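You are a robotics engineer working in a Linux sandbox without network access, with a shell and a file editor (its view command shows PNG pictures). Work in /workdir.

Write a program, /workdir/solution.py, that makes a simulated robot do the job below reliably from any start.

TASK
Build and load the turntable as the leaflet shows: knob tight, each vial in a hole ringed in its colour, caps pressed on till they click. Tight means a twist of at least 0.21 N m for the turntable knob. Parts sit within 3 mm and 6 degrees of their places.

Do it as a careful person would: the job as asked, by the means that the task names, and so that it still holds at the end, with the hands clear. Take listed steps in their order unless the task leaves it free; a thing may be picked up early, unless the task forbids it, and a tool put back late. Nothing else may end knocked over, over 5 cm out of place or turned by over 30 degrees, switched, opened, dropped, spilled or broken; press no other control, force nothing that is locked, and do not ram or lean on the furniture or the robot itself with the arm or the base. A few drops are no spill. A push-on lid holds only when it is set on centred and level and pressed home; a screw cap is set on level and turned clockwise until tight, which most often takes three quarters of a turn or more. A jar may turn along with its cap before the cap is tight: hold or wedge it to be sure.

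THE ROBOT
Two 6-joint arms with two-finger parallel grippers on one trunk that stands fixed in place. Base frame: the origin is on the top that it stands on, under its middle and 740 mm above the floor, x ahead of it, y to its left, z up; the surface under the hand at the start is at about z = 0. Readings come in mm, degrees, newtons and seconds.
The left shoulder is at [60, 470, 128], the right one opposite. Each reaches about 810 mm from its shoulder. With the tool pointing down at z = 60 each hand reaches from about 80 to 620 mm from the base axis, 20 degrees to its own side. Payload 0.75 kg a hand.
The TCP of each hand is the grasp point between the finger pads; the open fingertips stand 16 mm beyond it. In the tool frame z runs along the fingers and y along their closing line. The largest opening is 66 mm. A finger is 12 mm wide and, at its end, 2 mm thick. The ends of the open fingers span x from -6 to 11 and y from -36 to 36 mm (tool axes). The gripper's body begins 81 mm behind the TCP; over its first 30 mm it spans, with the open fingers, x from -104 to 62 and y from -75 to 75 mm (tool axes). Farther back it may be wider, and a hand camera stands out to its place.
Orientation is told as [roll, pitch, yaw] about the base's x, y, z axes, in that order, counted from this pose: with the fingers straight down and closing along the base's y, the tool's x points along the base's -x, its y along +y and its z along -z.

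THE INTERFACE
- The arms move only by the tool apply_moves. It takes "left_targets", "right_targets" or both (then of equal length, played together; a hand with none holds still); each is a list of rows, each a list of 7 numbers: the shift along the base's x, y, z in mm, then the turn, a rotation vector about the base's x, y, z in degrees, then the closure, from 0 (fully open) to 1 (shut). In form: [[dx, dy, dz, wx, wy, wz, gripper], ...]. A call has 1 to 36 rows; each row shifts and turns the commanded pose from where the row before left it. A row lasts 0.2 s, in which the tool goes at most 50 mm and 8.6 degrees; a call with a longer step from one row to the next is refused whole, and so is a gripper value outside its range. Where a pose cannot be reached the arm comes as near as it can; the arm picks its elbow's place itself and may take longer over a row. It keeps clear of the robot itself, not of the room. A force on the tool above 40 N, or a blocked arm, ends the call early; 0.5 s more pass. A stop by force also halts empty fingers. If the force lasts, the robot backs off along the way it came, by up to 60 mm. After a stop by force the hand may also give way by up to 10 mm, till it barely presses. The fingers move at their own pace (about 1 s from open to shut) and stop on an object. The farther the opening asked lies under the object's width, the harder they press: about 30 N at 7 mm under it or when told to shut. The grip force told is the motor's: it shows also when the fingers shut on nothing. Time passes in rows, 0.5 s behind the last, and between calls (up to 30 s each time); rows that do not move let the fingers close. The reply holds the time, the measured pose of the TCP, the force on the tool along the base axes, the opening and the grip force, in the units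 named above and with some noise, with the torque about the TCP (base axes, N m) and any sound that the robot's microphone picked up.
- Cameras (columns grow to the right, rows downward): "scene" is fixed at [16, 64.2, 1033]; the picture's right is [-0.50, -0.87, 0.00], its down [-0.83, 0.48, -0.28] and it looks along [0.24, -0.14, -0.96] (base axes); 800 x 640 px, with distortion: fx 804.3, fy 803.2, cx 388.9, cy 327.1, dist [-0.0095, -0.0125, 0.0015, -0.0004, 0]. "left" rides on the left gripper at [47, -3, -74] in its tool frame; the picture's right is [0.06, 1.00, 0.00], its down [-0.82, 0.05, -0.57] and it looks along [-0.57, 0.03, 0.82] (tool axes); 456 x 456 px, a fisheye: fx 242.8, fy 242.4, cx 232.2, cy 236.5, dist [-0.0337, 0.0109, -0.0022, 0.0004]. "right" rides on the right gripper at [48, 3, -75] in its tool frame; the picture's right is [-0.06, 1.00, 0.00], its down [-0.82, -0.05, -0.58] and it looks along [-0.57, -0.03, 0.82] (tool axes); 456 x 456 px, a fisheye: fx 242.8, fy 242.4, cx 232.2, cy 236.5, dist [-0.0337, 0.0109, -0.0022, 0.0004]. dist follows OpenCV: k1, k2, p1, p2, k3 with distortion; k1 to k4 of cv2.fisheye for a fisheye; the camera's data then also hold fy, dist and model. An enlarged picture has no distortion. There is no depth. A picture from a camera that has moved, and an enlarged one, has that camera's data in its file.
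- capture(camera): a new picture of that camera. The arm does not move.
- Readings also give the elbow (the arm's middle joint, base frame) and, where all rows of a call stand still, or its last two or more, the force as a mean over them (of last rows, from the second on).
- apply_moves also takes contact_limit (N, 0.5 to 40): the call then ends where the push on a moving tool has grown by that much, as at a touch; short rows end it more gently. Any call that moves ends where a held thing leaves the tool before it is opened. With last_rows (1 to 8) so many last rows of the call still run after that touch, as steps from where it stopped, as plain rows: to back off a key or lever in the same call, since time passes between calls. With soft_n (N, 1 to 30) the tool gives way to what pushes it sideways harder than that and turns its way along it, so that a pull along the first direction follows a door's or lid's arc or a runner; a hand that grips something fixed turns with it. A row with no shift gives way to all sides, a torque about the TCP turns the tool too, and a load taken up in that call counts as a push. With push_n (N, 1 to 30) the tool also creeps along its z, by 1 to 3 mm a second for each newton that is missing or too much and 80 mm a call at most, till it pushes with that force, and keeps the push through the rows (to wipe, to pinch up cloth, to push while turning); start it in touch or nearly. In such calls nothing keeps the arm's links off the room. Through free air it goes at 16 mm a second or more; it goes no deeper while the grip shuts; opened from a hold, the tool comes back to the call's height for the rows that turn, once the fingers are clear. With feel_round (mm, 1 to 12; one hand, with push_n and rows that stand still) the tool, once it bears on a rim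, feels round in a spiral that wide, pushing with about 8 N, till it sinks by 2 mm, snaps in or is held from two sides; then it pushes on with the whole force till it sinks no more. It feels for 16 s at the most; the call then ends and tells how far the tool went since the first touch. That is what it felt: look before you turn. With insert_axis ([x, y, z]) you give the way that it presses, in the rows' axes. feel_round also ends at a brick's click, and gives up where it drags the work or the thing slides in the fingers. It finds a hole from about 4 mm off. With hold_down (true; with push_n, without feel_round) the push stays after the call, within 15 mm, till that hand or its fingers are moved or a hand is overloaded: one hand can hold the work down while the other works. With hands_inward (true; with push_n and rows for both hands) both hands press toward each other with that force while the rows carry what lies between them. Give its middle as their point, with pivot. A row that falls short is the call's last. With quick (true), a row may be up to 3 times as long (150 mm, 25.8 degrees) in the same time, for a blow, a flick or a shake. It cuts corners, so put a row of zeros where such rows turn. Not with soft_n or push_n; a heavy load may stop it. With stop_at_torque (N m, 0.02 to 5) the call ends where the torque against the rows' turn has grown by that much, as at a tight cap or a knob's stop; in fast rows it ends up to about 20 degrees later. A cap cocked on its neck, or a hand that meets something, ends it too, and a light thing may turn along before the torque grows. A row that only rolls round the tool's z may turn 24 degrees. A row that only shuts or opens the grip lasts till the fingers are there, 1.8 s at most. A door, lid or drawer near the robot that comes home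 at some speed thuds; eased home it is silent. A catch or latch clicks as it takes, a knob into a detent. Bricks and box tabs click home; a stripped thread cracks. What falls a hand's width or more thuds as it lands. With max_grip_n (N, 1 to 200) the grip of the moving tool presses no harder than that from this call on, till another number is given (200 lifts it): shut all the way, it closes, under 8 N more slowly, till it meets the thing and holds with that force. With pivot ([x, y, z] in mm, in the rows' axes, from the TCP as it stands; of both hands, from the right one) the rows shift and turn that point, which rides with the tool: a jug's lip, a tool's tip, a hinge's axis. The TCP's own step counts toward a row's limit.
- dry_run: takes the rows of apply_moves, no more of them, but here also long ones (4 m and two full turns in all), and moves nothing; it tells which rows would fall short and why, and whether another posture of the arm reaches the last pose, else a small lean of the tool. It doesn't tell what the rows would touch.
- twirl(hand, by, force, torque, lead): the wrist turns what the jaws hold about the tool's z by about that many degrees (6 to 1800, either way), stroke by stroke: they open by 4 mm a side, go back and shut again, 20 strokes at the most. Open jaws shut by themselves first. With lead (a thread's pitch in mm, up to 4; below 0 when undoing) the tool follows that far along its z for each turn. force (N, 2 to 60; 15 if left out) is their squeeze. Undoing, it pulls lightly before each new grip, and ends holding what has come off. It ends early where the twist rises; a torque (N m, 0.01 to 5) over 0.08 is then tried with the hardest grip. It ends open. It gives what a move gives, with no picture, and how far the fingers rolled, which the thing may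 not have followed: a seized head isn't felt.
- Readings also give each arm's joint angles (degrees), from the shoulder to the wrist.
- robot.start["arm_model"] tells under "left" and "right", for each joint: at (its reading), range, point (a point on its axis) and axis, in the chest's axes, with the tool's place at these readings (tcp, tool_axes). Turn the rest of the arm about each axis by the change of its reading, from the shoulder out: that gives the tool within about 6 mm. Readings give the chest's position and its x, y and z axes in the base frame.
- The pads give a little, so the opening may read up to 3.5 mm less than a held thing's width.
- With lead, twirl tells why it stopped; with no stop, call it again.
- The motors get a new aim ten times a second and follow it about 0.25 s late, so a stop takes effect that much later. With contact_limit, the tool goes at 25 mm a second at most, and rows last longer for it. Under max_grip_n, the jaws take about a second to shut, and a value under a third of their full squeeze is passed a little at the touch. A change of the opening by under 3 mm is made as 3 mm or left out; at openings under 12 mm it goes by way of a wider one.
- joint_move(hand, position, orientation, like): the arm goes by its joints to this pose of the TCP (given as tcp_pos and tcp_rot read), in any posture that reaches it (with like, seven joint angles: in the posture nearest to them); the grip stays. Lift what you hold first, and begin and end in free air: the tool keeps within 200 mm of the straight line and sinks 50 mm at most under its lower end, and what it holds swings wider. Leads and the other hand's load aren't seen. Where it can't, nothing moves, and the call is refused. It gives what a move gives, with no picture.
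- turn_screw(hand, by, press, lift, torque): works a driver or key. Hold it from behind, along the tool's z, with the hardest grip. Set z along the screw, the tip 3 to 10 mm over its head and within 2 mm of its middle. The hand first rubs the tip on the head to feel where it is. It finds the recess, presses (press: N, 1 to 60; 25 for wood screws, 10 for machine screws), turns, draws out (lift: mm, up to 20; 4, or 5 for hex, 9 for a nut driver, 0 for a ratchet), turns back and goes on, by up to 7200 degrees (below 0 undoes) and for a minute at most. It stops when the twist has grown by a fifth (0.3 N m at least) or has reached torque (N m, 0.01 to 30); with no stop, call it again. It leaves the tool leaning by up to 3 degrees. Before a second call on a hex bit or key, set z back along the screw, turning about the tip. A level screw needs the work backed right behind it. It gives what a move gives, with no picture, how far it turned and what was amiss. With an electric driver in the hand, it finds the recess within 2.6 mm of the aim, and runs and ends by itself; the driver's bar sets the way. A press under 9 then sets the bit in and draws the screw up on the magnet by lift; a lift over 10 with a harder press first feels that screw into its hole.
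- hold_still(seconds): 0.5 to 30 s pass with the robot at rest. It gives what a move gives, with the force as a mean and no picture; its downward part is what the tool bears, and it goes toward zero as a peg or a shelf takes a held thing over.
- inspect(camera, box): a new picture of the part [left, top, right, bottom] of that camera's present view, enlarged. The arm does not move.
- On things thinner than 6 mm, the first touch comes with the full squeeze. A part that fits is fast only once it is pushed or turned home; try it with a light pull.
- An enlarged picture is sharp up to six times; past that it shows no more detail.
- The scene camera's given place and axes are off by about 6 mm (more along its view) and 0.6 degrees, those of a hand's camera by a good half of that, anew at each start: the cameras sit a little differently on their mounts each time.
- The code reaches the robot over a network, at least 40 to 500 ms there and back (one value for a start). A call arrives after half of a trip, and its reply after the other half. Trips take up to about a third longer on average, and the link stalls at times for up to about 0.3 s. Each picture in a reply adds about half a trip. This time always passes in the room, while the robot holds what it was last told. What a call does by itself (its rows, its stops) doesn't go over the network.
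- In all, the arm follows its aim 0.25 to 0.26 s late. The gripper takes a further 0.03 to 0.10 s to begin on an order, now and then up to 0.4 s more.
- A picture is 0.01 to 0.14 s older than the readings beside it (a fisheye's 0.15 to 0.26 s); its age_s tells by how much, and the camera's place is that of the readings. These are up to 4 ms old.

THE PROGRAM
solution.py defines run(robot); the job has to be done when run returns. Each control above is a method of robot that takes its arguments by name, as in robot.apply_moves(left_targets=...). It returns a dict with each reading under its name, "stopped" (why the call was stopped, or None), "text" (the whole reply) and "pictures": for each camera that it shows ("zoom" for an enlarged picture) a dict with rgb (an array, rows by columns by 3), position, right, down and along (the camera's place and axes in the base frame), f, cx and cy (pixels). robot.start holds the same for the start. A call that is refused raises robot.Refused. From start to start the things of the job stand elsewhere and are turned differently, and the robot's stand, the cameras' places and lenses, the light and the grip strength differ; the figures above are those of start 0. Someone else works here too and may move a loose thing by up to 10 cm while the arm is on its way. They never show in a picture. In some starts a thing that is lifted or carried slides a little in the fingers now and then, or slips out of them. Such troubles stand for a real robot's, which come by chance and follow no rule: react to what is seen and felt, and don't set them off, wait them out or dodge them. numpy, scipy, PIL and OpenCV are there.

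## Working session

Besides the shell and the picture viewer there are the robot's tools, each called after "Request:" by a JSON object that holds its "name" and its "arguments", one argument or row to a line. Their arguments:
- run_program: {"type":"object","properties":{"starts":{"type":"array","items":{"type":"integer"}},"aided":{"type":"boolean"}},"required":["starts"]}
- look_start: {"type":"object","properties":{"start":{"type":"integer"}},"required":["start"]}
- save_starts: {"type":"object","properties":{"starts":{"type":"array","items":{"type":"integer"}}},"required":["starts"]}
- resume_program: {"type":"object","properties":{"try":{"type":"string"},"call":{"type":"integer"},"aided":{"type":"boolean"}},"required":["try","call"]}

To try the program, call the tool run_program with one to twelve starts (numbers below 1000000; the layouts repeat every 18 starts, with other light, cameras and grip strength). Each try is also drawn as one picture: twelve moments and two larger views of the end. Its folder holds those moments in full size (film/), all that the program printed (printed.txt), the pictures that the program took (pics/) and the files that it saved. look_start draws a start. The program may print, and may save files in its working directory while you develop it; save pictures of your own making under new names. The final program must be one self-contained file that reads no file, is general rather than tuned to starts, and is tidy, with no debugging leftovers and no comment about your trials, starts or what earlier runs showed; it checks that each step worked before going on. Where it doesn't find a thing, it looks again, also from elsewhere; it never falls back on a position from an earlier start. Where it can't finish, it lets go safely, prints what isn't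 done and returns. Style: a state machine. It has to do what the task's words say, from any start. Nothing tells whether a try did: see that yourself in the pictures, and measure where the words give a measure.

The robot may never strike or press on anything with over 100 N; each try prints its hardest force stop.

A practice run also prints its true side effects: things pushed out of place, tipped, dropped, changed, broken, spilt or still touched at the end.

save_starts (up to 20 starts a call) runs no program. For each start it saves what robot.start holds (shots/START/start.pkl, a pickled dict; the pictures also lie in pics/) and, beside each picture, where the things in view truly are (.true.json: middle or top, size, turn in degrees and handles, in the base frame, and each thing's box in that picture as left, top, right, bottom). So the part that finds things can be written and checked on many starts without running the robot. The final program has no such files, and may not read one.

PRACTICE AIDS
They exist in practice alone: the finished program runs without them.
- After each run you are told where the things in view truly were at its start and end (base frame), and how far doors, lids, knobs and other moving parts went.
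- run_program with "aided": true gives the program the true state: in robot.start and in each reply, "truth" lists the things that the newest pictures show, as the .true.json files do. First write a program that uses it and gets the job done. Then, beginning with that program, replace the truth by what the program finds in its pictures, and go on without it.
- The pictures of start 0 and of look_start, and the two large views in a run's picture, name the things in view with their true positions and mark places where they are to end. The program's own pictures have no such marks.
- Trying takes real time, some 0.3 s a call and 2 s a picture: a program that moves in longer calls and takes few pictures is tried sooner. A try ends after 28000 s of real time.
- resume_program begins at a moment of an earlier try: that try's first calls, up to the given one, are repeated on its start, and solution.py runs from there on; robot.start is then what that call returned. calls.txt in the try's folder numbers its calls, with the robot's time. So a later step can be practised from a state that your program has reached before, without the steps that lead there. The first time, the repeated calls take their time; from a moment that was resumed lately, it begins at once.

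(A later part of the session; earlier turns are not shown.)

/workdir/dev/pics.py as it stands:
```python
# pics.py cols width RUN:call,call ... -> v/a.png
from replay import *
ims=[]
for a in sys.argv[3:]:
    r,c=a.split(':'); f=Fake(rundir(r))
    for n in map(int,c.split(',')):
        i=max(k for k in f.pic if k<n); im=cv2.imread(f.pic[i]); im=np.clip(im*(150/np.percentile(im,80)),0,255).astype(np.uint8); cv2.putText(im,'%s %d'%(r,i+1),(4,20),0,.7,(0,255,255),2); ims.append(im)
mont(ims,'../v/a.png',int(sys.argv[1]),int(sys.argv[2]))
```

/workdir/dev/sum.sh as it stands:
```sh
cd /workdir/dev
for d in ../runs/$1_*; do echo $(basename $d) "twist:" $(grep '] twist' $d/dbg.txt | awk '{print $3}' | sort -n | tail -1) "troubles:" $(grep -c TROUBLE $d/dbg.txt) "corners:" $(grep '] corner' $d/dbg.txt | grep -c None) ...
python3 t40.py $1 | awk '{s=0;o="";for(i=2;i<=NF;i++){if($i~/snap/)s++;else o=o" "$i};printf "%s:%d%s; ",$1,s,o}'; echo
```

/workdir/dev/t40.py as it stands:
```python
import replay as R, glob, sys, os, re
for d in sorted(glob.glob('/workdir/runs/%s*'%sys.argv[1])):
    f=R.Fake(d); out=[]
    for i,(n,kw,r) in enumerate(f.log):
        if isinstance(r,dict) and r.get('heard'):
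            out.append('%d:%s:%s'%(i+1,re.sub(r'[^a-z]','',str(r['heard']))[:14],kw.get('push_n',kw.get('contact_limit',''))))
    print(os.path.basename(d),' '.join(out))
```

Request:
{"name": "run_program", "arguments": {
  "starts": [63,64,65,66,67,68,69,70,71,72]
}}

```text
start 63: the program ran to its end; ended at 1288 s after 673 calls; force stops 0; side effects: none; picture: runs/042_start63/film.png
truly, at the start (base frame, mm): turntable base middle [310.0, -17.0, 35.0], turned 104.0 degrees; brass spacer middle [114.0, 60.0, 8.0], turned -151.0 degrees; brass spacer middle [121.0, 112.0, 8.0], turned 144.0 degrees; brass spacer middle [118.0, -52.0, 8.0], turned -78.0 degrees; hole plate middle [359.0, 244.0, 9.0], turned 88.0 degrees; blue banded vial middle [475.0, 53.0, 23.0], turned -123.0 degrees; orange banded vial middle [445.0, 108.0, 23.0], turned 168.0 degrees; green banded vial middle [379.0, -424.0, 23.0], turned -108.0 degrees; orange banded vial middle [150.0, -159.0, 23.0], turned 129.0 degrees; green banded vial middle [156.0, -115.0, 23.0], turned 141.0 degrees; blue banded vial middle [311.0, -201.0, 23.0], turned -4.0 degrees; turntable knob middle [231.0, 135.0, 8.0], turned -147.0 degrees; snap cap middle [261.0, -374.0, 6.0], turned -57.0 degrees; snap cap middle [556.0, -245.0, 6.0], turned -51.0 degrees; snap cap middle [318.0, -251.0, 6.0], turned 137.0 degrees; snap cap middle [156.0, -247.0, 6.0], turned -27.0 degrees
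truly, at the end (base frame, mm): turntable base middle [241.0, 14.0, 35.0], turned 101.0 degrees; brass spacer middle [208.0, 8.0, 32.0], turned 124.0 degrees; brass spacer middle [259.0, -15.0, 32.0], turned 154.0 degrees; hole plate middle [241.0, 15.0, 49.0], turned 101.0 degrees; blue banded vial middle [302.0, 26.0, 47.0], turned -144.0 degrees; orange banded vial middle [276.0, 66.0, 47.0], turned 149.0 degrees; green banded vial middle [181.0, 3.0, 47.0], turned -84.0 degrees; orange banded vial middle [190.0, 49.0, 47.0], turned 125.0 degrees; green banded vial middle [229.0, 75.0, 47.0], turned -178.0 degrees; blue banded vial middle [207.0, -36.0, 47.0], turned 39.0 degrees; turntable knob middle [241.0, 14.0, 66.0], turned -169.0 degrees; snap cap middle [181.0, 3.0, 68.0], turned -1.0 degrees; snap cap middle [207.0, -36.0, 67.0], turned 81.0 degrees; snap cap middle [276.0, 66.0, 68.0], turned 163.0 degrees; snap cap middle [302.0, 26.0, 67.0], turned -33.0 degrees; snap cap middle [229.0, 75.0, 67.0], turned -72.0 degrees
The turntable is built and loaded.
calls 673 real 718

start 64: the program ran to its end; ended at 1170 s after 616 calls; force stops 0; side effects: none; picture: runs/042_start64/film.png
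truly, at the start (base frame, mm): turntable base middle [350.0, -136.0, 35.0], turned -98.0 degrees; brass spacer middle [217.0, 118.0, 8.0], turned 108.0 degrees; brass spacer middle [83.0, 27.0, 8.0], turned 3.0 degrees; brass spacer middle [271.0, 87.0, 8.0], turned -177.0 degrees; hole plate middle [405.0, 126.0, 9.0], turned -98.0 degrees; blue banded vial middle [578.0, -331.0, 23.0], turned 143.0 degrees; orange banded vial middle [156.0, -157.0, 23.0], turned 77.0 degrees; green banded vial middle [307.0, -400.0, 23.0], turned 154.0 degrees; orange banded vial middle [301.0, -476.0, 23.0], turned -63.0 degrees; green banded vial middle [322.0, -295.0, 23.0], turned -120.0 degrees; blue banded vial middle [491.0, -39.0, 23.0], turned -51.0 degrees; turntable knob middle [246.0, 33.0, 8.0], turned -140.0 degrees; snap cap middle [255.0, -318.0, 6.0], turned -80.0 degrees; snap cap middle [516.0, -403.0, 6.0], turned 93.0 degrees; snap cap middle [206.0, -269.0, 6.0], turned -141.0 degrees; snap cap middle [251.0, -432.0, 6.0], turned -144.0 degrees
truly, at the end (base frame, mm): turntable base middle [349.0, -136.0, 35.0], turned -97.0 degrees; brass spacer middle [383.0, -140.0, 32.0], turned 175.0 degrees; brass spacer middle [341.0, -103.0, 32.0], turned 56.0 degrees; brass spacer middle [333.0, -166.0, 32.0], turned 166.0 degrees; hole plate middle [348.0, -136.0, 49.0], turned -97.0 degrees; blue banded vial middle [397.0, -98.0, 47.0], turned 118.0 degrees; orange banded vial middle [299.0, -175.0, 47.0], turned 71.0 degrees; green banded vial middle [410.0, -143.0, 47.0], turned 160.0 degrees; orange banded vial middle [386.0, -185.0, 47.0], turned -44.0 degrees; green banded vial middle [341.0, -198.0, 47.0], turned -68.0 degrees; blue banded vial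 middle [287.0, -129.0, 47.0], turned -44.0 degrees; turntable knob middle [349.0, -136.0, 66.0], turned 177.0 degrees; snap cap middle [341.0, -198.0, 67.0], turned -72.0 degrees; snap cap middle [386.0, -185.0, 67.0], turned 114.0 degrees; snap cap middle [299.0, -175.0, 68.0], turned -148.0 degrees; snap cap middle [410.0, -143.0, 67.0], turned -122.0 degrees
The turntable is built and loaded.
calls 616 real 697

start 65: the program ran to its end; ended at 1225 s after 663 calls; force stops 0; side effects: none; picture: runs/042_start65/film.png
truly, at the start (base frame, mm): turntable base middle [274.0, -37.0, 35.0], turned 7.0 degrees; brass spacer middle [95.0, -52.0, 8.0], turned -152.0 degrees; brass spacer middle [416.0, -21.0, 8.0], turned 121.0 degrees; brass spacer middle [96.0, 305.0, 8.0], turned 142.0 degrees; hole plate middle [366.0, 192.0, 9.0], turned -59.0 degrees; blue banded vial middle [416.0, -142.0, 23.0], turned -85.0 degrees; orange banded vial middle [188.0, -335.0, 23.0], turned 62.0 degrees; green banded vial middle [554.0, -229.0, 23.0], turned -1.0 degrees; orange banded vial middle [269.0, -301.0, 23.0], turned 24.0 degrees; green banded vial middle [112.0, -108.0, 23.0], turned -104.0 degrees; blue banded vial middle [330.0, -375.0, 23.0], turned 28.0 degrees; turntable knob middle [123.0, 42.0, 8.0], turned -136.0 degrees; snap cap middle [563.0, -343.0, 6.0], turned 11.0 degrees; snap cap middle [277.0, -227.0, 6.0], turned -44.0 degrees; snap cap middle [457.0, -14.0, 6.0], turned 88.0 degrees; snap cap middle [320.0, -256.0, 6.0], turned -179.0 degrees
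truly, at the end (base frame, mm): turntable base middle [275.0, -37.0, 35.0], turned 7.0 degrees; brass spacer middle [271.0, -3.0, 32.0], turned -132.0 degrees; hole plate middle [275.0, -38.0, 49.0], turned 7.0 degrees; blue banded vial middle [283.0, -100.0, 47.0], turned -63.0 degrees; orange banded vial middle [314.0, 12.0, 47.0], turned 70.0 degrees; green banded vial middle [268.0, 24.0, 47.0], turned 37.0 degrees; orange banded vial middle [324.0, -76.0, 47.0], turned 49.0 degrees; green banded vial middle [337.0, -31.0, 47.0], turned -124.0 degrees; blue banded vial middle [227.0, 1.0, 47.0], turned 41.0 degrees; turntable knob middle [275.0, -37.0, 66.0], turned -177.0 degrees; snap cap middle [227.0, 1.0, 67.0], turned 73.0 degrees; snap cap middle [337.0, -31.0, 68.0], turned -38.0 degrees; snap cap middle [324.0, -76.0, 67.0], turned 92.0 degrees; snap cap middle [314.0, 12.0, 67.0], turned -85.0 degrees; snap cap middle [283.0, -100.0, 67.0], turned -23.0 degrees; snap cap middle [268.0, 24.0, 67.0], turned 13.0 degrees
fetch: the spacer is not where it was
fetch: the orange is not where it was
The turntable is built and loaded.
calls 663 real 706

start 66: the program ran to its end; ended at 1327 s after 644 calls; force stops 0; side effects: none; picture: runs/042_start66/film.png
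truly, at the start (base frame, mm): turntable base middle [355.0, 5.0, 35.0], turned 124.0 degrees; brass spacer middle [209.0, 82.0, 8.0], turned -38.0 degrees; brass spacer middle [321.0, -244.0, 8.0], turned -63.0 degrees; brass spacer middle [76.0, 218.0, 8.0], turned 166.0 degrees; hole plate middle [380.0, 230.0, 9.0], turned 172.0 degrees; blue banded vial middle [305.0, -307.0, 23.0], turned 32.0 degrees; orange banded vial middle [307.0, -381.0, 23.0], turned 6.0 degrees; green banded vial middle [260.0, -225.0, 23.0], turned -74.0 degrees; orange banded vial middle [366.0, -436.0, 23.0], turned 30.0 degrees; green banded vial middle [417.0, -358.0, 23.0], turned 62.0 degrees; blue banded vial middle [145.0, -137.0, 23.0], turned 170.0 degrees; turntable knob middle [193.0, 184.0, 8.0], turned 133.0 degrees; snap cap middle [543.0, -294.0, 6.0], turned -149.0 degrees; snap cap middle [428.0, -143.0, 6.0], turned -58.0 degrees; snap cap middle [159.0, -256.0, 6.0], turned -148.0 degrees; snap cap middle [170.0, -25.0, 6.0], turned 99.0 degrees
truly, at the end (base frame, mm): turntable base middle [355.0, 5.0, 35.0], turned 124.0 degrees; brass spacer middle [327.0, -13.0, 32.0], turned -78.0 degrees; hole plate middle [355.0, 4.0, 49.0], turned 123.0 degrees; blue banded vial middle [343.0, -56.0, 47.0], turned 74.0 degrees; orange banded vial middle [367.0, 65.0, 47.0], turned 54.0 degrees; green banded vial middle [321.0, 56.0, 47.0], turned -10.0 degrees; orange banded vial middle [295.0, 17.0, 47.0], turned 93.0 degrees; green banded vial middle [303.0, -30.0, 47.0], turned 21.0 degrees; blue banded vial middle [407.0, 39.0, 47.0], turned 145.0 degrees; turntable knob middle [355.0, 5.0, 66.0], turned 102.0 degrees; snap cap middle [304.0, -30.0, 68.0],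 turned -100.0 degrees; snap cap middle [407.0, 39.0, 67.0], turned 52.0 degrees; snap cap middle [295.0, 17.0, 67.0], turned -143.0 degrees; snap cap middle [368.0, 65.0, 68.0], turned 117.0 degrees; snap cap middle [321.0, 56.0, 67.0], turned -146.0 degrees; snap cap middle [343.0, -56.0, 67.0], turned 122.0 degrees
The turntable is built and loaded.
calls 644 real 721

start 67: the program ran to its end; ended at 2489 s after 1242 calls; force stops 0; side effects: none; picture: runs/042_start67/film.png
truly, at the start (base frame, mm): turntable base middle [288.0, -28.0, 35.0], turned -17.0 degrees; brass spacer middle [135.0, -19.0, 8.0], turned 109.0 degrees; brass spacer middle [428.0, -2.0, 8.0], turned -146.0 degrees; brass spacer middle [148.0, -95.0, 8.0], turned -46.0 degrees; hole plate middle [238.0, 296.0, 9.0], turned -118.0 degrees; blue banded vial middle [157.0, -161.0, 23.0], turned -45.0 degrees; orange banded vial middle [194.0, -404.0, 23.0], turned -100.0 degrees; green banded vial middle [443.0, -138.0, 23.0], turned 129.0 degrees; orange banded vial middle [200.0, -360.0, 23.0], turned -140.0 degrees; green banded vial middle [441.0, -216.0, 23.0], turned 76.0 degrees; blue banded vial middle [199.0, -228.0, 23.0], turned -67.0 degrees; turntable knob middle [201.0, 145.0, 8.0], turned -65.0 degrees; snap cap middle [250.0, 106.0, 6.0], turned 98.0 degrees; snap cap middle [404.0, -367.0, 6.0], turned 81.0 degrees; snap cap middle [249.0, -326.0, 6.0], turned -150.0 degrees; snap cap middle [-18.0, -255.0, 6.0], turned -94.0 degrees
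truly, at the end (base frame, mm): turntable base middle [288.0, -28.0, 35.0], turned -18.0 degrees; hole plate middle [288.0, -27.0, 49.0], turned -18.0 degrees; blue banded vial middle [259.0, 27.0, 47.0], turned -36.0 degrees; orange banded vial middle [343.0, 1.0, 47.0], turned 16.0 degrees; green banded vial middle [306.0, 32.0, 47.0], turned 134.0 degrees; orange banded vial middle [316.0, -82.0, 47.0], turned -129.0 degrees; green banded vial middle [347.0, -46.0, 47.0], turned 87.0 degrees; blue banded vial middle [270.0, -86.0, 47.0], turned -16.0 degrees; turntable knob middle [288.0, -28.0, 66.0], turned -87.0 degrees; snap cap middle [270.0, -86.0, 67.0], turned 163.0 degrees; snap cap middle [343.0, 1.0, 67.0], turned -135.0 degrees; snap cap middle [316.0, -82.0, 68.0], turned -143.0 degrees; snap cap middle [259.0, 27.0, 67.0], turned -128.0 degrees; snap cap middle [306.0, 32.0, 68.0], turned 81.0 degrees; snap cap middle [348.0, -46.0, 68.0], turned -11.0 degrees; gas inlet tube middle [321.0, 470.0, 54.0], turned -90.0 degrees
check_cap: the cap in hole 1 is not in its place
check_cap: the cap in hole 1 is not in its place
check_cap: the cap in hole 1 is not in its place
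place: the cap in hole 1 does not go in
place: the cap in hole 1 does not go in
place: the cap in hole 1 does not go in
place: the cap in hole 1 does not go in
place: the cap in hole 1 does not go in
place: the cap in hole 1 does not go in
Not done: cap in hole 1
calls 1242 real 1687

start 68: the program ran to its end; ended at 1287 s after 619 calls; force stops 0; side effects: none; picture: runs/042_start68/film.png
truly, at the start (base frame, mm): turntable base middle [281.0, 36.0, 35.0], turned -100.0 degrees; brass spacer middle [114.0, 142.0, 8.0], turned 61.0 degrees; brass spacer middle [218.0, 168.0, 8.0], turned -156.0 degrees; brass spacer middle [406.0, 108.0, 8.0], turned 89.0 degrees; hole plate middle [249.0, 293.0, 9.0], turned 98.0 degrees; blue banded vial middle [321.0, -85.0, 23.0], turned -1.0 degrees; orange banded vial middle [261.0, -232.0, 23.0], turned 169.0 degrees; green banded vial middle [209.0, -191.0, 23.0], turned -105.0 degrees; orange banded vial middle [464.0, -320.0, 23.0], turned -80.0 degrees; green banded vial middle [70.0, -211.0, 23.0], turned -169.0 degrees; blue banded vial middle [107.0, -147.0, 23.0], turned -140.0 degrees; turntable knob middle [131.0, 61.0, 8.0], turned 51.0 degrees; snap cap middle [422.0, 155.0, 6.0], turned -94.0 degrees; snap cap middle [262.0, -189.0, 6.0], turned -167.0 degrees; snap cap middle [284.0, -288.0, 6.0], turned 70.0 degrees; snap cap middle [451.0, -265.0, 6.0], turned -20.0 degrees
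truly, at the end (base frame, mm): turntable base middle [281.0, 37.0, 35.0], turned -100.0 degrees; hole plate middle [281.0, 36.0, 49.0], turned -100.0 degrees; blue banded vial middle [220.0, 48.0, 47.0], turned 4.0 degrees; orange banded vial middle [230.0, 1.0, 47.0], turned -172.0 degrees; green banded vial middle [269.0, -24.0, 47.0], turned -100.0 degrees; orange banded vial middle [316.0, -15.0, 47.0], turned -45.0 degrees; green banded vial middle [343.0, 25.0, 47.0], turned 136.0 degrees; blue banded vial middle [332.0, 71.0, 47.0], turned -151.0 degrees; turntable knob middle [281.0, 37.0, 66.0], turned 52.0 degrees; snap cap middle [316.0, -15.0, 67.0], turned -105.0 degrees; snap cap middle [230.0, 1.0, 68.0], turned -117.0 degrees; snap cap middle [332.0, 71.0, 67.0], turned 105.0 degrees; snap cap middle [343.0, 25.0, 67.0], turned 50.0 degrees; snap cap middle [269.0, -25.0, 68.0], turned -35.0 degrees; snap cap middle [220.0, 47.0, 68.0], turned -155.0 degrees; gas inlet tube middle [321.0, 520.0, 54.0], turned -90.0 degrees
The turntable is built and loaded.
calls 619 real 700

start 69: the program ran to its end; ended at 1101 s after 610 calls; force stops 0; side effects: none; picture: runs/042_start69/film.png
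truly, at the start (base frame, mm): turntable base middle [316.0, -166.0, 35.0], turned 178.0 degrees; brass spacer middle [50.0, -119.0, 8.0], turned 76.0 degrees; brass spacer middle [137.0, 56.0, 8.0], turned -8.0 degrees; brass spacer middle [112.0, 213.0, 8.0], turned -125.0 degrees; hole plate middle [344.0, 53.0, 9.0], turned -21.0 degrees; blue banded vial middle [466.0, -365.0, 23.0], turned 23.0 degrees; orange banded vial middle [445.0, -461.0, 23.0], turned -14.0 degrees; green banded vial middle [93.0, -283.0, 23.0], turned -111.0 degrees; orange banded vial middle [205.0, -408.0, 23.0], turned -104.0 degrees; green banded vial middle [158.0, -50.0, 23.0], turned -24.0 degrees; blue banded vial middle [219.0, -479.0, 23.0], turned 43.0 degrees; turntable knob middle [174.0, -149.0, 8.0], turned -135.0 degrees; snap cap middle [182.0, 42.0, 6.0], turned -95.0 degrees; snap cap middle [129.0, -229.0, 6.0], turned 114.0 degrees; snap cap middle [265.0, -409.0, 6.0], turned 3.0 degrees; snap cap middle [515.0, -369.0, 6.0], turned -75.0 degrees
truly, at the end (base frame, mm): turntable base middle [316.0, -167.0, 35.0], turned 177.0 degrees; brass spacer middle [284.0, -154.0, 32.0], turned -36.0 degrees; brass spacer middle [348.0, -156.0, 32.0], turned -44.0 degrees; hole plate middle [315.0, -167.0, 49.0], turned 177.0 degrees; blue banded vial middle [319.0, -106.0, 47.0], turned 66.0 degrees; orange banded vial middle [270.0, -210.0, 47.0], turned 58.0 degrees; green banded vial middle [312.0, -230.0, 47.0], turned -129.0 degrees; orange banded vial middle [274.0, -121.0, 47.0], turned -33.0 degrees; green banded vial middle [254.0, -165.0, 47.0], turned -42.0 degrees; blue banded vial middle [357.0, -213.0, 47.0], turned 86.0 degrees; turntable knob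 middle [316.0, -167.0, 66.0], turned -179.0 degrees; snap cap middle [319.0, -106.0, 67.0], turned -111.0 degrees; snap cap middle [274.0, -121.0, 67.0], turned 94.0 degrees; snap cap middle [270.0, -210.0, 68.0], turned 45.0 degrees; snap cap middle [312.0, -230.0, 67.0], turned -69.0 degrees; snap cap middle [357.0, -213.0, 67.0], turned 73.0 degrees
The turntable is built and loaded.
calls 610 real 659

start 70: the program ran to its end; ended at 1242 s after 667 calls; force stops 0; side effects: none; picture: runs/042_start70/film.png
truly, at the start (base frame, mm): turntable base middle [305.0, -109.0, 35.0], turned -90.0 degrees; brass spacer middle [414.0, -154.0, 8.0], turned -25.0 degrees; brass spacer middle [79.0, 109.0, 8.0], turned 109.0 degrees; brass spacer middle [453.0, 37.0, 8.0], turned -113.0 degrees; hole plate middle [357.0, 221.0, 9.0], turned -52.0 degrees; blue banded vial middle [479.0, -455.0, 23.0], turned 178.0 degrees; orange banded vial middle [494.0, -242.0, 23.0], turned -138.0 degrees; green banded vial middle [566.0, -344.0, 23.0], turned -73.0 degrees; orange banded vial middle [181.0, -171.0, 23.0], turned 111.0 degrees; green banded vial middle [316.0, -283.0, 23.0], turned 142.0 degrees; blue banded vial middle [499.0, 15.0, 23.0], turned 22.0 degrees; turntable knob middle [177.0, 76.0, 8.0], turned 141.0 degrees; snap cap middle [406.0, -442.0, 6.0], turned 119.0 degrees; snap cap middle [210.0, -292.0, 6.0], turned -145.0 degrees; snap cap middle [486.0, -71.0, 6.0], turned -122.0 degrees; snap cap middle [100.0, -149.0, 6.0], turned 176.0 degrees
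truly, at the end (base frame, mm): turntable base middle [305.0, -109.0, 35.0], turned -90.0 degrees; hole plate middle [305.0, -109.0, 49.0], turned -90.0 degrees; blue banded vial middle [349.0, -65.0, 47.0], turned -122.0 degrees; orange banded vial middle [350.0, -152.0, 47.0], turned -120.0 degrees; green banded vial middle [367.0, -109.0, 47.0], turned -73.0 degrees; orange banded vial middle [262.0, -155.0, 47.0], turned 103.0 degrees; green banded vial middle [306.0, -172.0, 47.0], turned 172.0 degrees; blue banded vial middle [243.0, -110.0, 47.0], turned -1.0 degrees; turntable knob middle [305.0, -109.0, 66.0], turned 107.0 degrees; snap cap middle [349.0, -65.0, 67.0], turned 174.0 degrees; snap cap middle [262.0, -155.0, 67.0], turned -136.0 degrees; snap cap middle [350.0, -152.0, 67.0], turned -119.0 degrees; snap cap middle [244.0, -110.0, 68.0], turned 163.0 degrees; snap cap middle [306.0, -172.0, 68.0], turned -80.0 degrees; snap cap middle [367.0, -109.0, 67.0], turned 6.0 degrees; black indicator electrode middle [371.0, 460.0, 56.0], turned -90.0 degrees
fetch: the knob is not where it was
The turntable is built and loaded.
calls 667 real 737

start 71: the program ran to its end; ended at 1142 s after 614 calls; force stops 0; side effects: none; picture: runs/042_start71/film.png
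truly, at the start (base frame, mm): turntable base middle [334.0, -139.0, 35.0], turned -80.0 degrees; brass spacer middle [145.0, -58.0, 8.0], turned 158.0 degrees; brass spacer middle [479.0, -48.0, 8.0], turned -24.0 degrees; brass spacer middle [184.0, -4.0, 8.0], turned -116.0 degrees; hole plate middle [305.0, 121.0, 9.0], turned -89.0 degrees; blue banded vial middle [302.0, -531.0, 23.0], turned -178.0 degrees; orange banded vial middle [261.0, -281.0, 23.0], turned -23.0 degrees; green banded vial middle [327.0, -358.0, 23.0], turned 79.0 degrees; orange banded vial middle [188.0, -265.0, 23.0], turned 63.0 degrees; green banded vial middle [189.0, -168.0, 23.0], turned -29.0 degrees; blue banded vial middle [189.0, -457.0, 23.0], turned -135.0 degrees; turntable knob middle [202.0, -80.0, 8.0], turned -143.0 degrees; snap cap middle [577.0, -397.0, 6.0], turned 115.0 degrees; snap cap middle [538.0, -483.0, 6.0], turned 77.0 degrees; snap cap middle [281.0, -405.0, 6.0], turned 81.0 degrees; snap cap middle [463.0, -480.0, 6.0], turned -122.0 degrees
truly, at the end (base frame, mm): turntable base middle [334.0, -140.0, 35.0], turned -81.0 degrees; hole plate middle [334.0, -140.0, 49.0], turned -80.0 degrees; blue banded vial middle [369.0, -90.0, 47.0], turned -109.0 degrees; orange banded vial middle [298.0, -191.0, 47.0], turned -28.0 degrees; green banded vial middle [395.0, -130.0, 47.0], turned 118.0 degrees; orange banded vial middle [384.0, -176.0, 47.0], turned 44.0 degrees; green banded vial middle [345.0, -201.0, 47.0], turned -33.0 degrees; blue banded vial middle [273.0, -150.0, 47.0], turned -78.0 degrees; turntable knob middle [334.0, -140.0, 66.0], turned 179.0 degrees; snap cap middle [384.0, -177.0, 68.0], turned 141.0 degrees; snap cap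 middle [369.0, -90.0, 68.0], turned 131.0 degrees; snap cap middle [298.0, -191.0, 67.0], turned 121.0 degrees; snap cap middle [395.0, -130.0, 68.0], turned -82.0 degrees; snap cap middle [345.0, -201.0, 67.0], turned -78.0 degrees; snap cap middle [273.0, -150.0, 67.0], turned -137.0 degrees; black indicator electrode middle [371.0, 410.0, 56.0], turned -90.0 degrees
The turntable is built and loaded.
calls 614 real 671

start 72: the program ran to its end; ended at 1347 s after 645 calls; force stops 0; side effects: none; picture: runs/042_start72/film.png
truly, at the start (base frame, mm): turntable base middle [352.0, -14.0, 35.0], turned -102.0 degrees; brass spacer middle [212.0, 227.0, 8.0], turned -121.0 degrees; brass spacer middle [219.0, 154.0, 8.0], turned -11.0 degrees; brass spacer middle [89.0, -3.0, 8.0], turned -9.0 degrees; hole plate middle [357.0, 211.0, 9.0], turned 168.0 degrees; blue banded vial middle [481.0, -348.0, 23.0], turned -125.0 degrees; orange banded vial middle [186.0, -111.0, 23.0], turned -65.0 degrees; green banded vial middle [99.0, -313.0, 23.0], turned 150.0 degrees; orange banded vial middle [188.0, -183.0, 23.0], turned 112.0 degrees; green banded vial middle [255.0, -219.0, 23.0], turned 102.0 degrees; blue banded vial middle [203.0, -375.0, 23.0], turned 137.0 degrees; turntable knob middle [211.0, 78.0, 8.0], turned 159.0 degrees; snap cap middle [224.0, -268.0, 6.0], turned -34.0 degrees; snap cap middle [143.0, -297.0, 6.0], turned -138.0 degrees; snap cap middle [322.0, -450.0, 6.0], turned -2.0 degrees; snap cap middle [63.0, -65.0, 6.0], turned -33.0 degrees
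truly, at the end (base frame, mm): turntable base middle [352.0, -14.0, 35.0], turned -102.0 degrees; hole plate middle [352.0, -15.0, 49.0], turned -102.0 degrees; blue banded vial middle [404.0, 18.0, 47.0], turned -62.0 degrees; orange banded vial middle [299.0, -48.0, 47.0], turned -77.0 degrees; green banded vial middle [413.0, -28.0, 47.0], turned -150.0 degrees; orange banded vial middle [385.0, -67.0, 47.0], turned 99.0 degrees; green banded vial middle [339.0, -75.0, 47.0], turned 104.0 degrees; blue banded vial middle [292.0, -2.0, 47.0], turned 168.0 degrees; turntable knob middle [352.0, -14.0, 66.0], turned 124.0 degrees; snap cap middle [299.0, -48.0, 68.0], turned -15.0 degrees; snap cap middle [385.0, -67.0, 67.0], turned -151.0 degrees; snap cap middle [404.0, 18.0, 67.0], turned 45.0 degrees; snap cap middle [340.0, -75.0, 68.0], turned -75.0 degrees; snap cap middle [292.0, -2.0, 67.0], turned -140.0 degrees; snap cap middle [413.0, -28.0, 67.0], turned 34.0 degrees; black indicator electrode middle [321.0, 460.0, 56.0], turned -90.0 degrees
The turntable is built and loaded.
calls 645 real 741
```

```bash
cd /workdir/dev; sh sum.sh 042; awk '/== cap in hole 1/{c++} c==1' ../runs/042_start67/dbg.txt | grep -v align | cut -c1-150 | head -50
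```

```text
042_start63 twist: 0.37 troubles: 0 corners: 0/2 3116222
042_start64 twist: 0.37 troubles: 0 corners: 0/2 3116222
042_start65 twist: 0.36 troubles: 2 corners: 0/2 3116223
042_start66 twist: 0.41 troubles: 0 corners: 0/2 3116222
042_start67 twist: 0.44 troubles: 9 corners: 0/2 3116222
042_start68 twist: 0.33 troubles: 0 corners: 0/2 3116222
042_start69 twist: 0.37 troubles: 0 corners: 0/2 3116222
042_start70 twist: 0.41 troubles: 1 corners: 0/2 3116222
042_start71 twist: 0.37 troubles: 0 corners: 0/2 3116222
042_start72 twist: 0.33 troubles: 0 corners: 0/2 3116222
042_start63:6; 042_start64:6; 042_start65:6; 042_start66:6; 042_start67:6; 042_start68:6; 042_start69:6; 042_start70:6; 042_start71:6; 042_start72:6; 
[410] == cap in hole 1 left 10.0 0.26 [253.8 106.4  -0.0]
[414] locate cap [ 0.4 -0.2 -0.2] 1.0 40
[417] settle [ 0.2 -0.0  0.3]
[418] gripped 18.7 26.3
[421] turntable [ 0.5 -1.5 -1.2] [ 0.2 -0.1  0.5] 0.97 153
[424] hold [ 0.4  0.0 -0.4] [ 0.0 -0.6 -0.0] 1.0 40
[424] turntable [ 0.1  0.2 -0.4] [ 0.1 -0.1  0.0] 0.96 146
[425] entry [ 0.0 -1.1  5.3]  [ 0.1 -0.1  0.8]
[426] bear 4 [ 0.1 -0.3 -0.6]  [-0.7  2.6  3.2] 
[429] turntable [ 0.1 -0.2  0.1] [ 0.0  0.0 -0.0] 0.97 149
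[430] in place [-0.4 -0.8 -0.0] 1.0 40
[436] press 4 [1.5 0.5 0.1] [-1.2  1.5  2.7]  
[437] press 17 [ 3.1  0.2 -1.4] [ 0.7 -3.2 16.8]  
[438] press 22 [ 3.4  0.1 -2.0] [ 1.8 -1.1 23.8] snap 
[442] turntable [-0.2  0.1 -0.1] [0.0 0.0 0.0] 0.9 146
[443] in place [ 0.1 -2.3 -0.2] 0.0 40
[443] TROUBLE the cap in hole 1 is not in its place   
[443] state recover
[445] state resume
[448] turntable [-0.3  0.6  1.9] [-0.4  0.0 -0.5] 0.86 167
[450] turntable [-0.6  0.4 -1.1] [-0.2  0.1 -0.1] 0.85 106
[451] in place [ 1.7 -0.3  0.5] 0.12 40
[451] TROUBLE the cap in hole 1 is not in its place   
[451] state recover
[453] state resume
[455] turntable [ 0.7 -0.1  1.0] [0.2 0.0 0.1] 0.88 165
[457] turntable [-0.6 -0.1 -1.3] [-0.1  0.0 -0.1] 0.75 109
[458] in place [ 1.5 -0.1  0.5] 0.2 40
[458] TROUBLE the cap in hole 1 is not in its place   
[458] state recover
[460] state search
[460] search 0 ['cap'] None
[460] state search
[460] search 1 ['cap'] None
[463] examine cap [282.0 -66.5  53.0] 1 0.17 132 [281.1 -71.9  43.9] 68.31
[464] examine cap [288.4  30.8  53.0] 1 0.21 76 [293.3  27.4  43.9] 2.61
[465] examine cap [260.9 -34.3  53.0] 1 0.16 76 [269.6 -28.5  43.9] 25.12
[466] examine cap [296.5 -45.2  53.0] 1 0.17 76 [288.0 -38.7  43.9] -154.31
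[467] examine cap [339.1 -76.4  53.0] 1 0.23 132 [340.8 -84.5  44.1] 130.45
[468] examine cap [252.2 -97.2   9.0] 1 0.32 132 [ 278.2 -105.1   44.0] 76.05
[469] examine cap [ 341.7 -197.6    9.0] 2 0.22 100 [ 338.0 -203.4    0.0] 0.0
[470] examine cap [ 405.0 -197.9    9.0] 1 0.14 132 [ 402.8 -203.2   -0.0] -0.25
[473] examine cap [-31.7  84.2   9.0] 1 0.16 100 [-22.6  74.6   0.0] 137.13
[474] examine cap [239.4  14.9  53.0] 1 0.26 76 [247.3  21.3  43.8] 157.46
[475] examine cap [223.3 -29.0  53.0] 2 0.2 100 [214.7 -24.3  44.1] 0.0
[476] examine cap [294.0   3.3  53.0] 1 0.22 76 [286.7  -5.9  43.9] -60.96
[477] examine cap [241.5 -71.1  53.0] 1 0.25 132 [231.6 -80.2  44.0] -128.53
[480] examine cap [229.4  31.3   9.0] 1 0.18 132 [236.9  22.9   0.1] -19.44
[483] examine cap [278.4 -82.5   9.0] 1 0.29 100 [ 246.7 -120.7   44.0] -147.38
[484] examine cap [ 17.5 -50.4   9.0] 1 0.08 100 [ 18.8 -57.0  -0.2] 120.58
```

```bash
cd /workdir/dev; python3 pics.py 4 400 042_start67:429,430,442,443,450,451,457,458;  grep -n 'in place\|press\|== \|bear\|TROUBLE' ../runs/042_start67/dbg.txt | awk -F: '$1>270' | cut -d: -f2- | cut -c1-110 | sed -n '1,14p;60,100p'
```

```text
[721] == cap in hole 1 right 0.0 0.01 [ 246.0 -325.9   -0.0]
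[741] bear 4 [ 1.1 -1.7 11.9]  [-0.6 -0.1  5.7] 
[742] bear 8 [ 0.7 -7.4  9.5]  [-1.2 -5.4  9.1] 
[748] bear 4 [ 0.4 -0.0 11.0]  [-1.0 -0.4  5.0] 
[749] bear 8 [-2.2  0.3 10.7]  [-0.8  2.6 12.2] 
[763] bear 4 [ 0.2  0.2 11.8]  [-1.2 -1.1  5.3] 
[764] bear 8 [ 0.4  0.1 10.8]  [-0.6 -3.7  8.0] 
[772] bear 4 [ 1.5 -2.5 12.1]  [-0.5 -2.7  5.1] 
[773] bear 8 [-0.2 -2.5 12.1]  [-2.9 -2.1  8.7] 
[773] TROUBLE the cap in hole 1 does not go in   
[781] == cap in hole 1 right 0.0 0.01 [ 228.7 -144.8    0.0]
[800] bear 4 [-1.2 -0.4 11.5]  [-1.3 -2.7  5.8] 
[801] bear 8 [0.4 0.4 9.9]  [-0.3  0.9  7.3] 
[808] bear 4 [-2.4 -0.5 12.0]  [-0.8 -1.5  5.0] 
[1052] TROUBLE the cap in hole 1 does not go in   
[1060] == cap in hole 2 right 0.0 0.01 [ 230.0 -145.5    0.0]
[1081] bear 4 [-0.0 -1.2 -0.7]  [-2.1 -2.7  2.9] 
[1085] in place [-0.1 -1.3 -0.5] 1.0 40
[1088] press 4 [1.6 1.1 1.1] [-0.8 -1.5  1.5]  
[1089] press 17 [2.3 2.3 0.8] [ 0.7  1.7 18.9]  
[1094] in place [-0.6 -1.2 -0.5] 0.98 40
[1094] == cap in hole 3 right 19.0 1.68 [ 524.3 -224.2   -0.0]
[1116] bear 4 [-2.9  0.2 -0.6]  [ 0.3 -0.3  8.5] 
[1120] in place [-2.0  0.1 -0.1] 1.0 40
[1124] press 4 [1.0 0.9 1.6] [-2.0 -1.7  0.9]  
[1125] press 17 [3.6 3.9 0.8] [ 0.1 -0.2 19.4]  
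[1130] in place [-0.7  0.5 -0.2] 1.0 40
[1130] == cap in hole 4 right 0.0 0.88 [ 398.9 -367.5   -0.0]
[1150] bear 4 [-1.5 -0.2 -1.0]  [-1.5 -1.5  3.4] 
[1154] in place [-1.1 -0.1 -0.8] 1.0 40
[1157] press 4 [1.6 1.0 1.2] [-3.4 -5.3  1.1]  
[1158] press 17 [ 1.9  1.4 -0.4] [ 1.8  1.1 18.3] snap 
[1163] in place [-0.5 -0.5 -1.5] 1.0 40
[1163] == cap in hole 5 right 0.0 0.19 [ 343.3 -381.9   -0.0]
[1182] bear 4 [-0.8 -0.5 -1.0]  [-0.4 -1.3  3.4] 
[1186] in place [-0.9 -0.2 -0.9] 1.0 40
[1190] press 4 [0.5 0.2 2.5] [-1.9 -2.7  0.3]  
[1191] press 17 [0.2 1.0 1.1] [ 0.9  1.2 17.6]  
[1196] in place [-0.5 -0.2 -0.8] 1.0 40
[1196] == cap in hole 6 right 0.0 0.01 [ -16.7 -248.9   -0.0]
[1213] bear 4 [ 0.8 -0.3  6.0]  [-1.8 -1.3  4.9] 
[1214] bear 8 [-0.7 -0.2 -2.3] stopped in row 4: it sank and bears again, or is held from two sides [0.3 0.6 6
[1218] in place [-0.4 -0.3 -1.1] 1.0 40
[1221] press 4 [-0.0  0.1  1.3] [-0.9 -1.6  4.0]  
[1222] press 17 [ 0.2  0.9 -0.1] [ 1.2  1.8 18.6] snap 
[1227] in place [-0.1 -0.2 -2.1] 1.0 40
[1231] in place [ 0.2 -0.5 -0.3] 0.75 80
[1233] in place [-0.1 -0.9 -2.2] 0.92 40
[1235] in place [-0.4  0.5 -1.6] 1.0 40
[1237] in place [-0.4 -0.6 -1.8] 1.0 40
[1239] in place [-0.7 -1.0 -1.0] 1.0 40
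[1241] in place [ 0.1 -0.5 -2.2] 1.0 40
```

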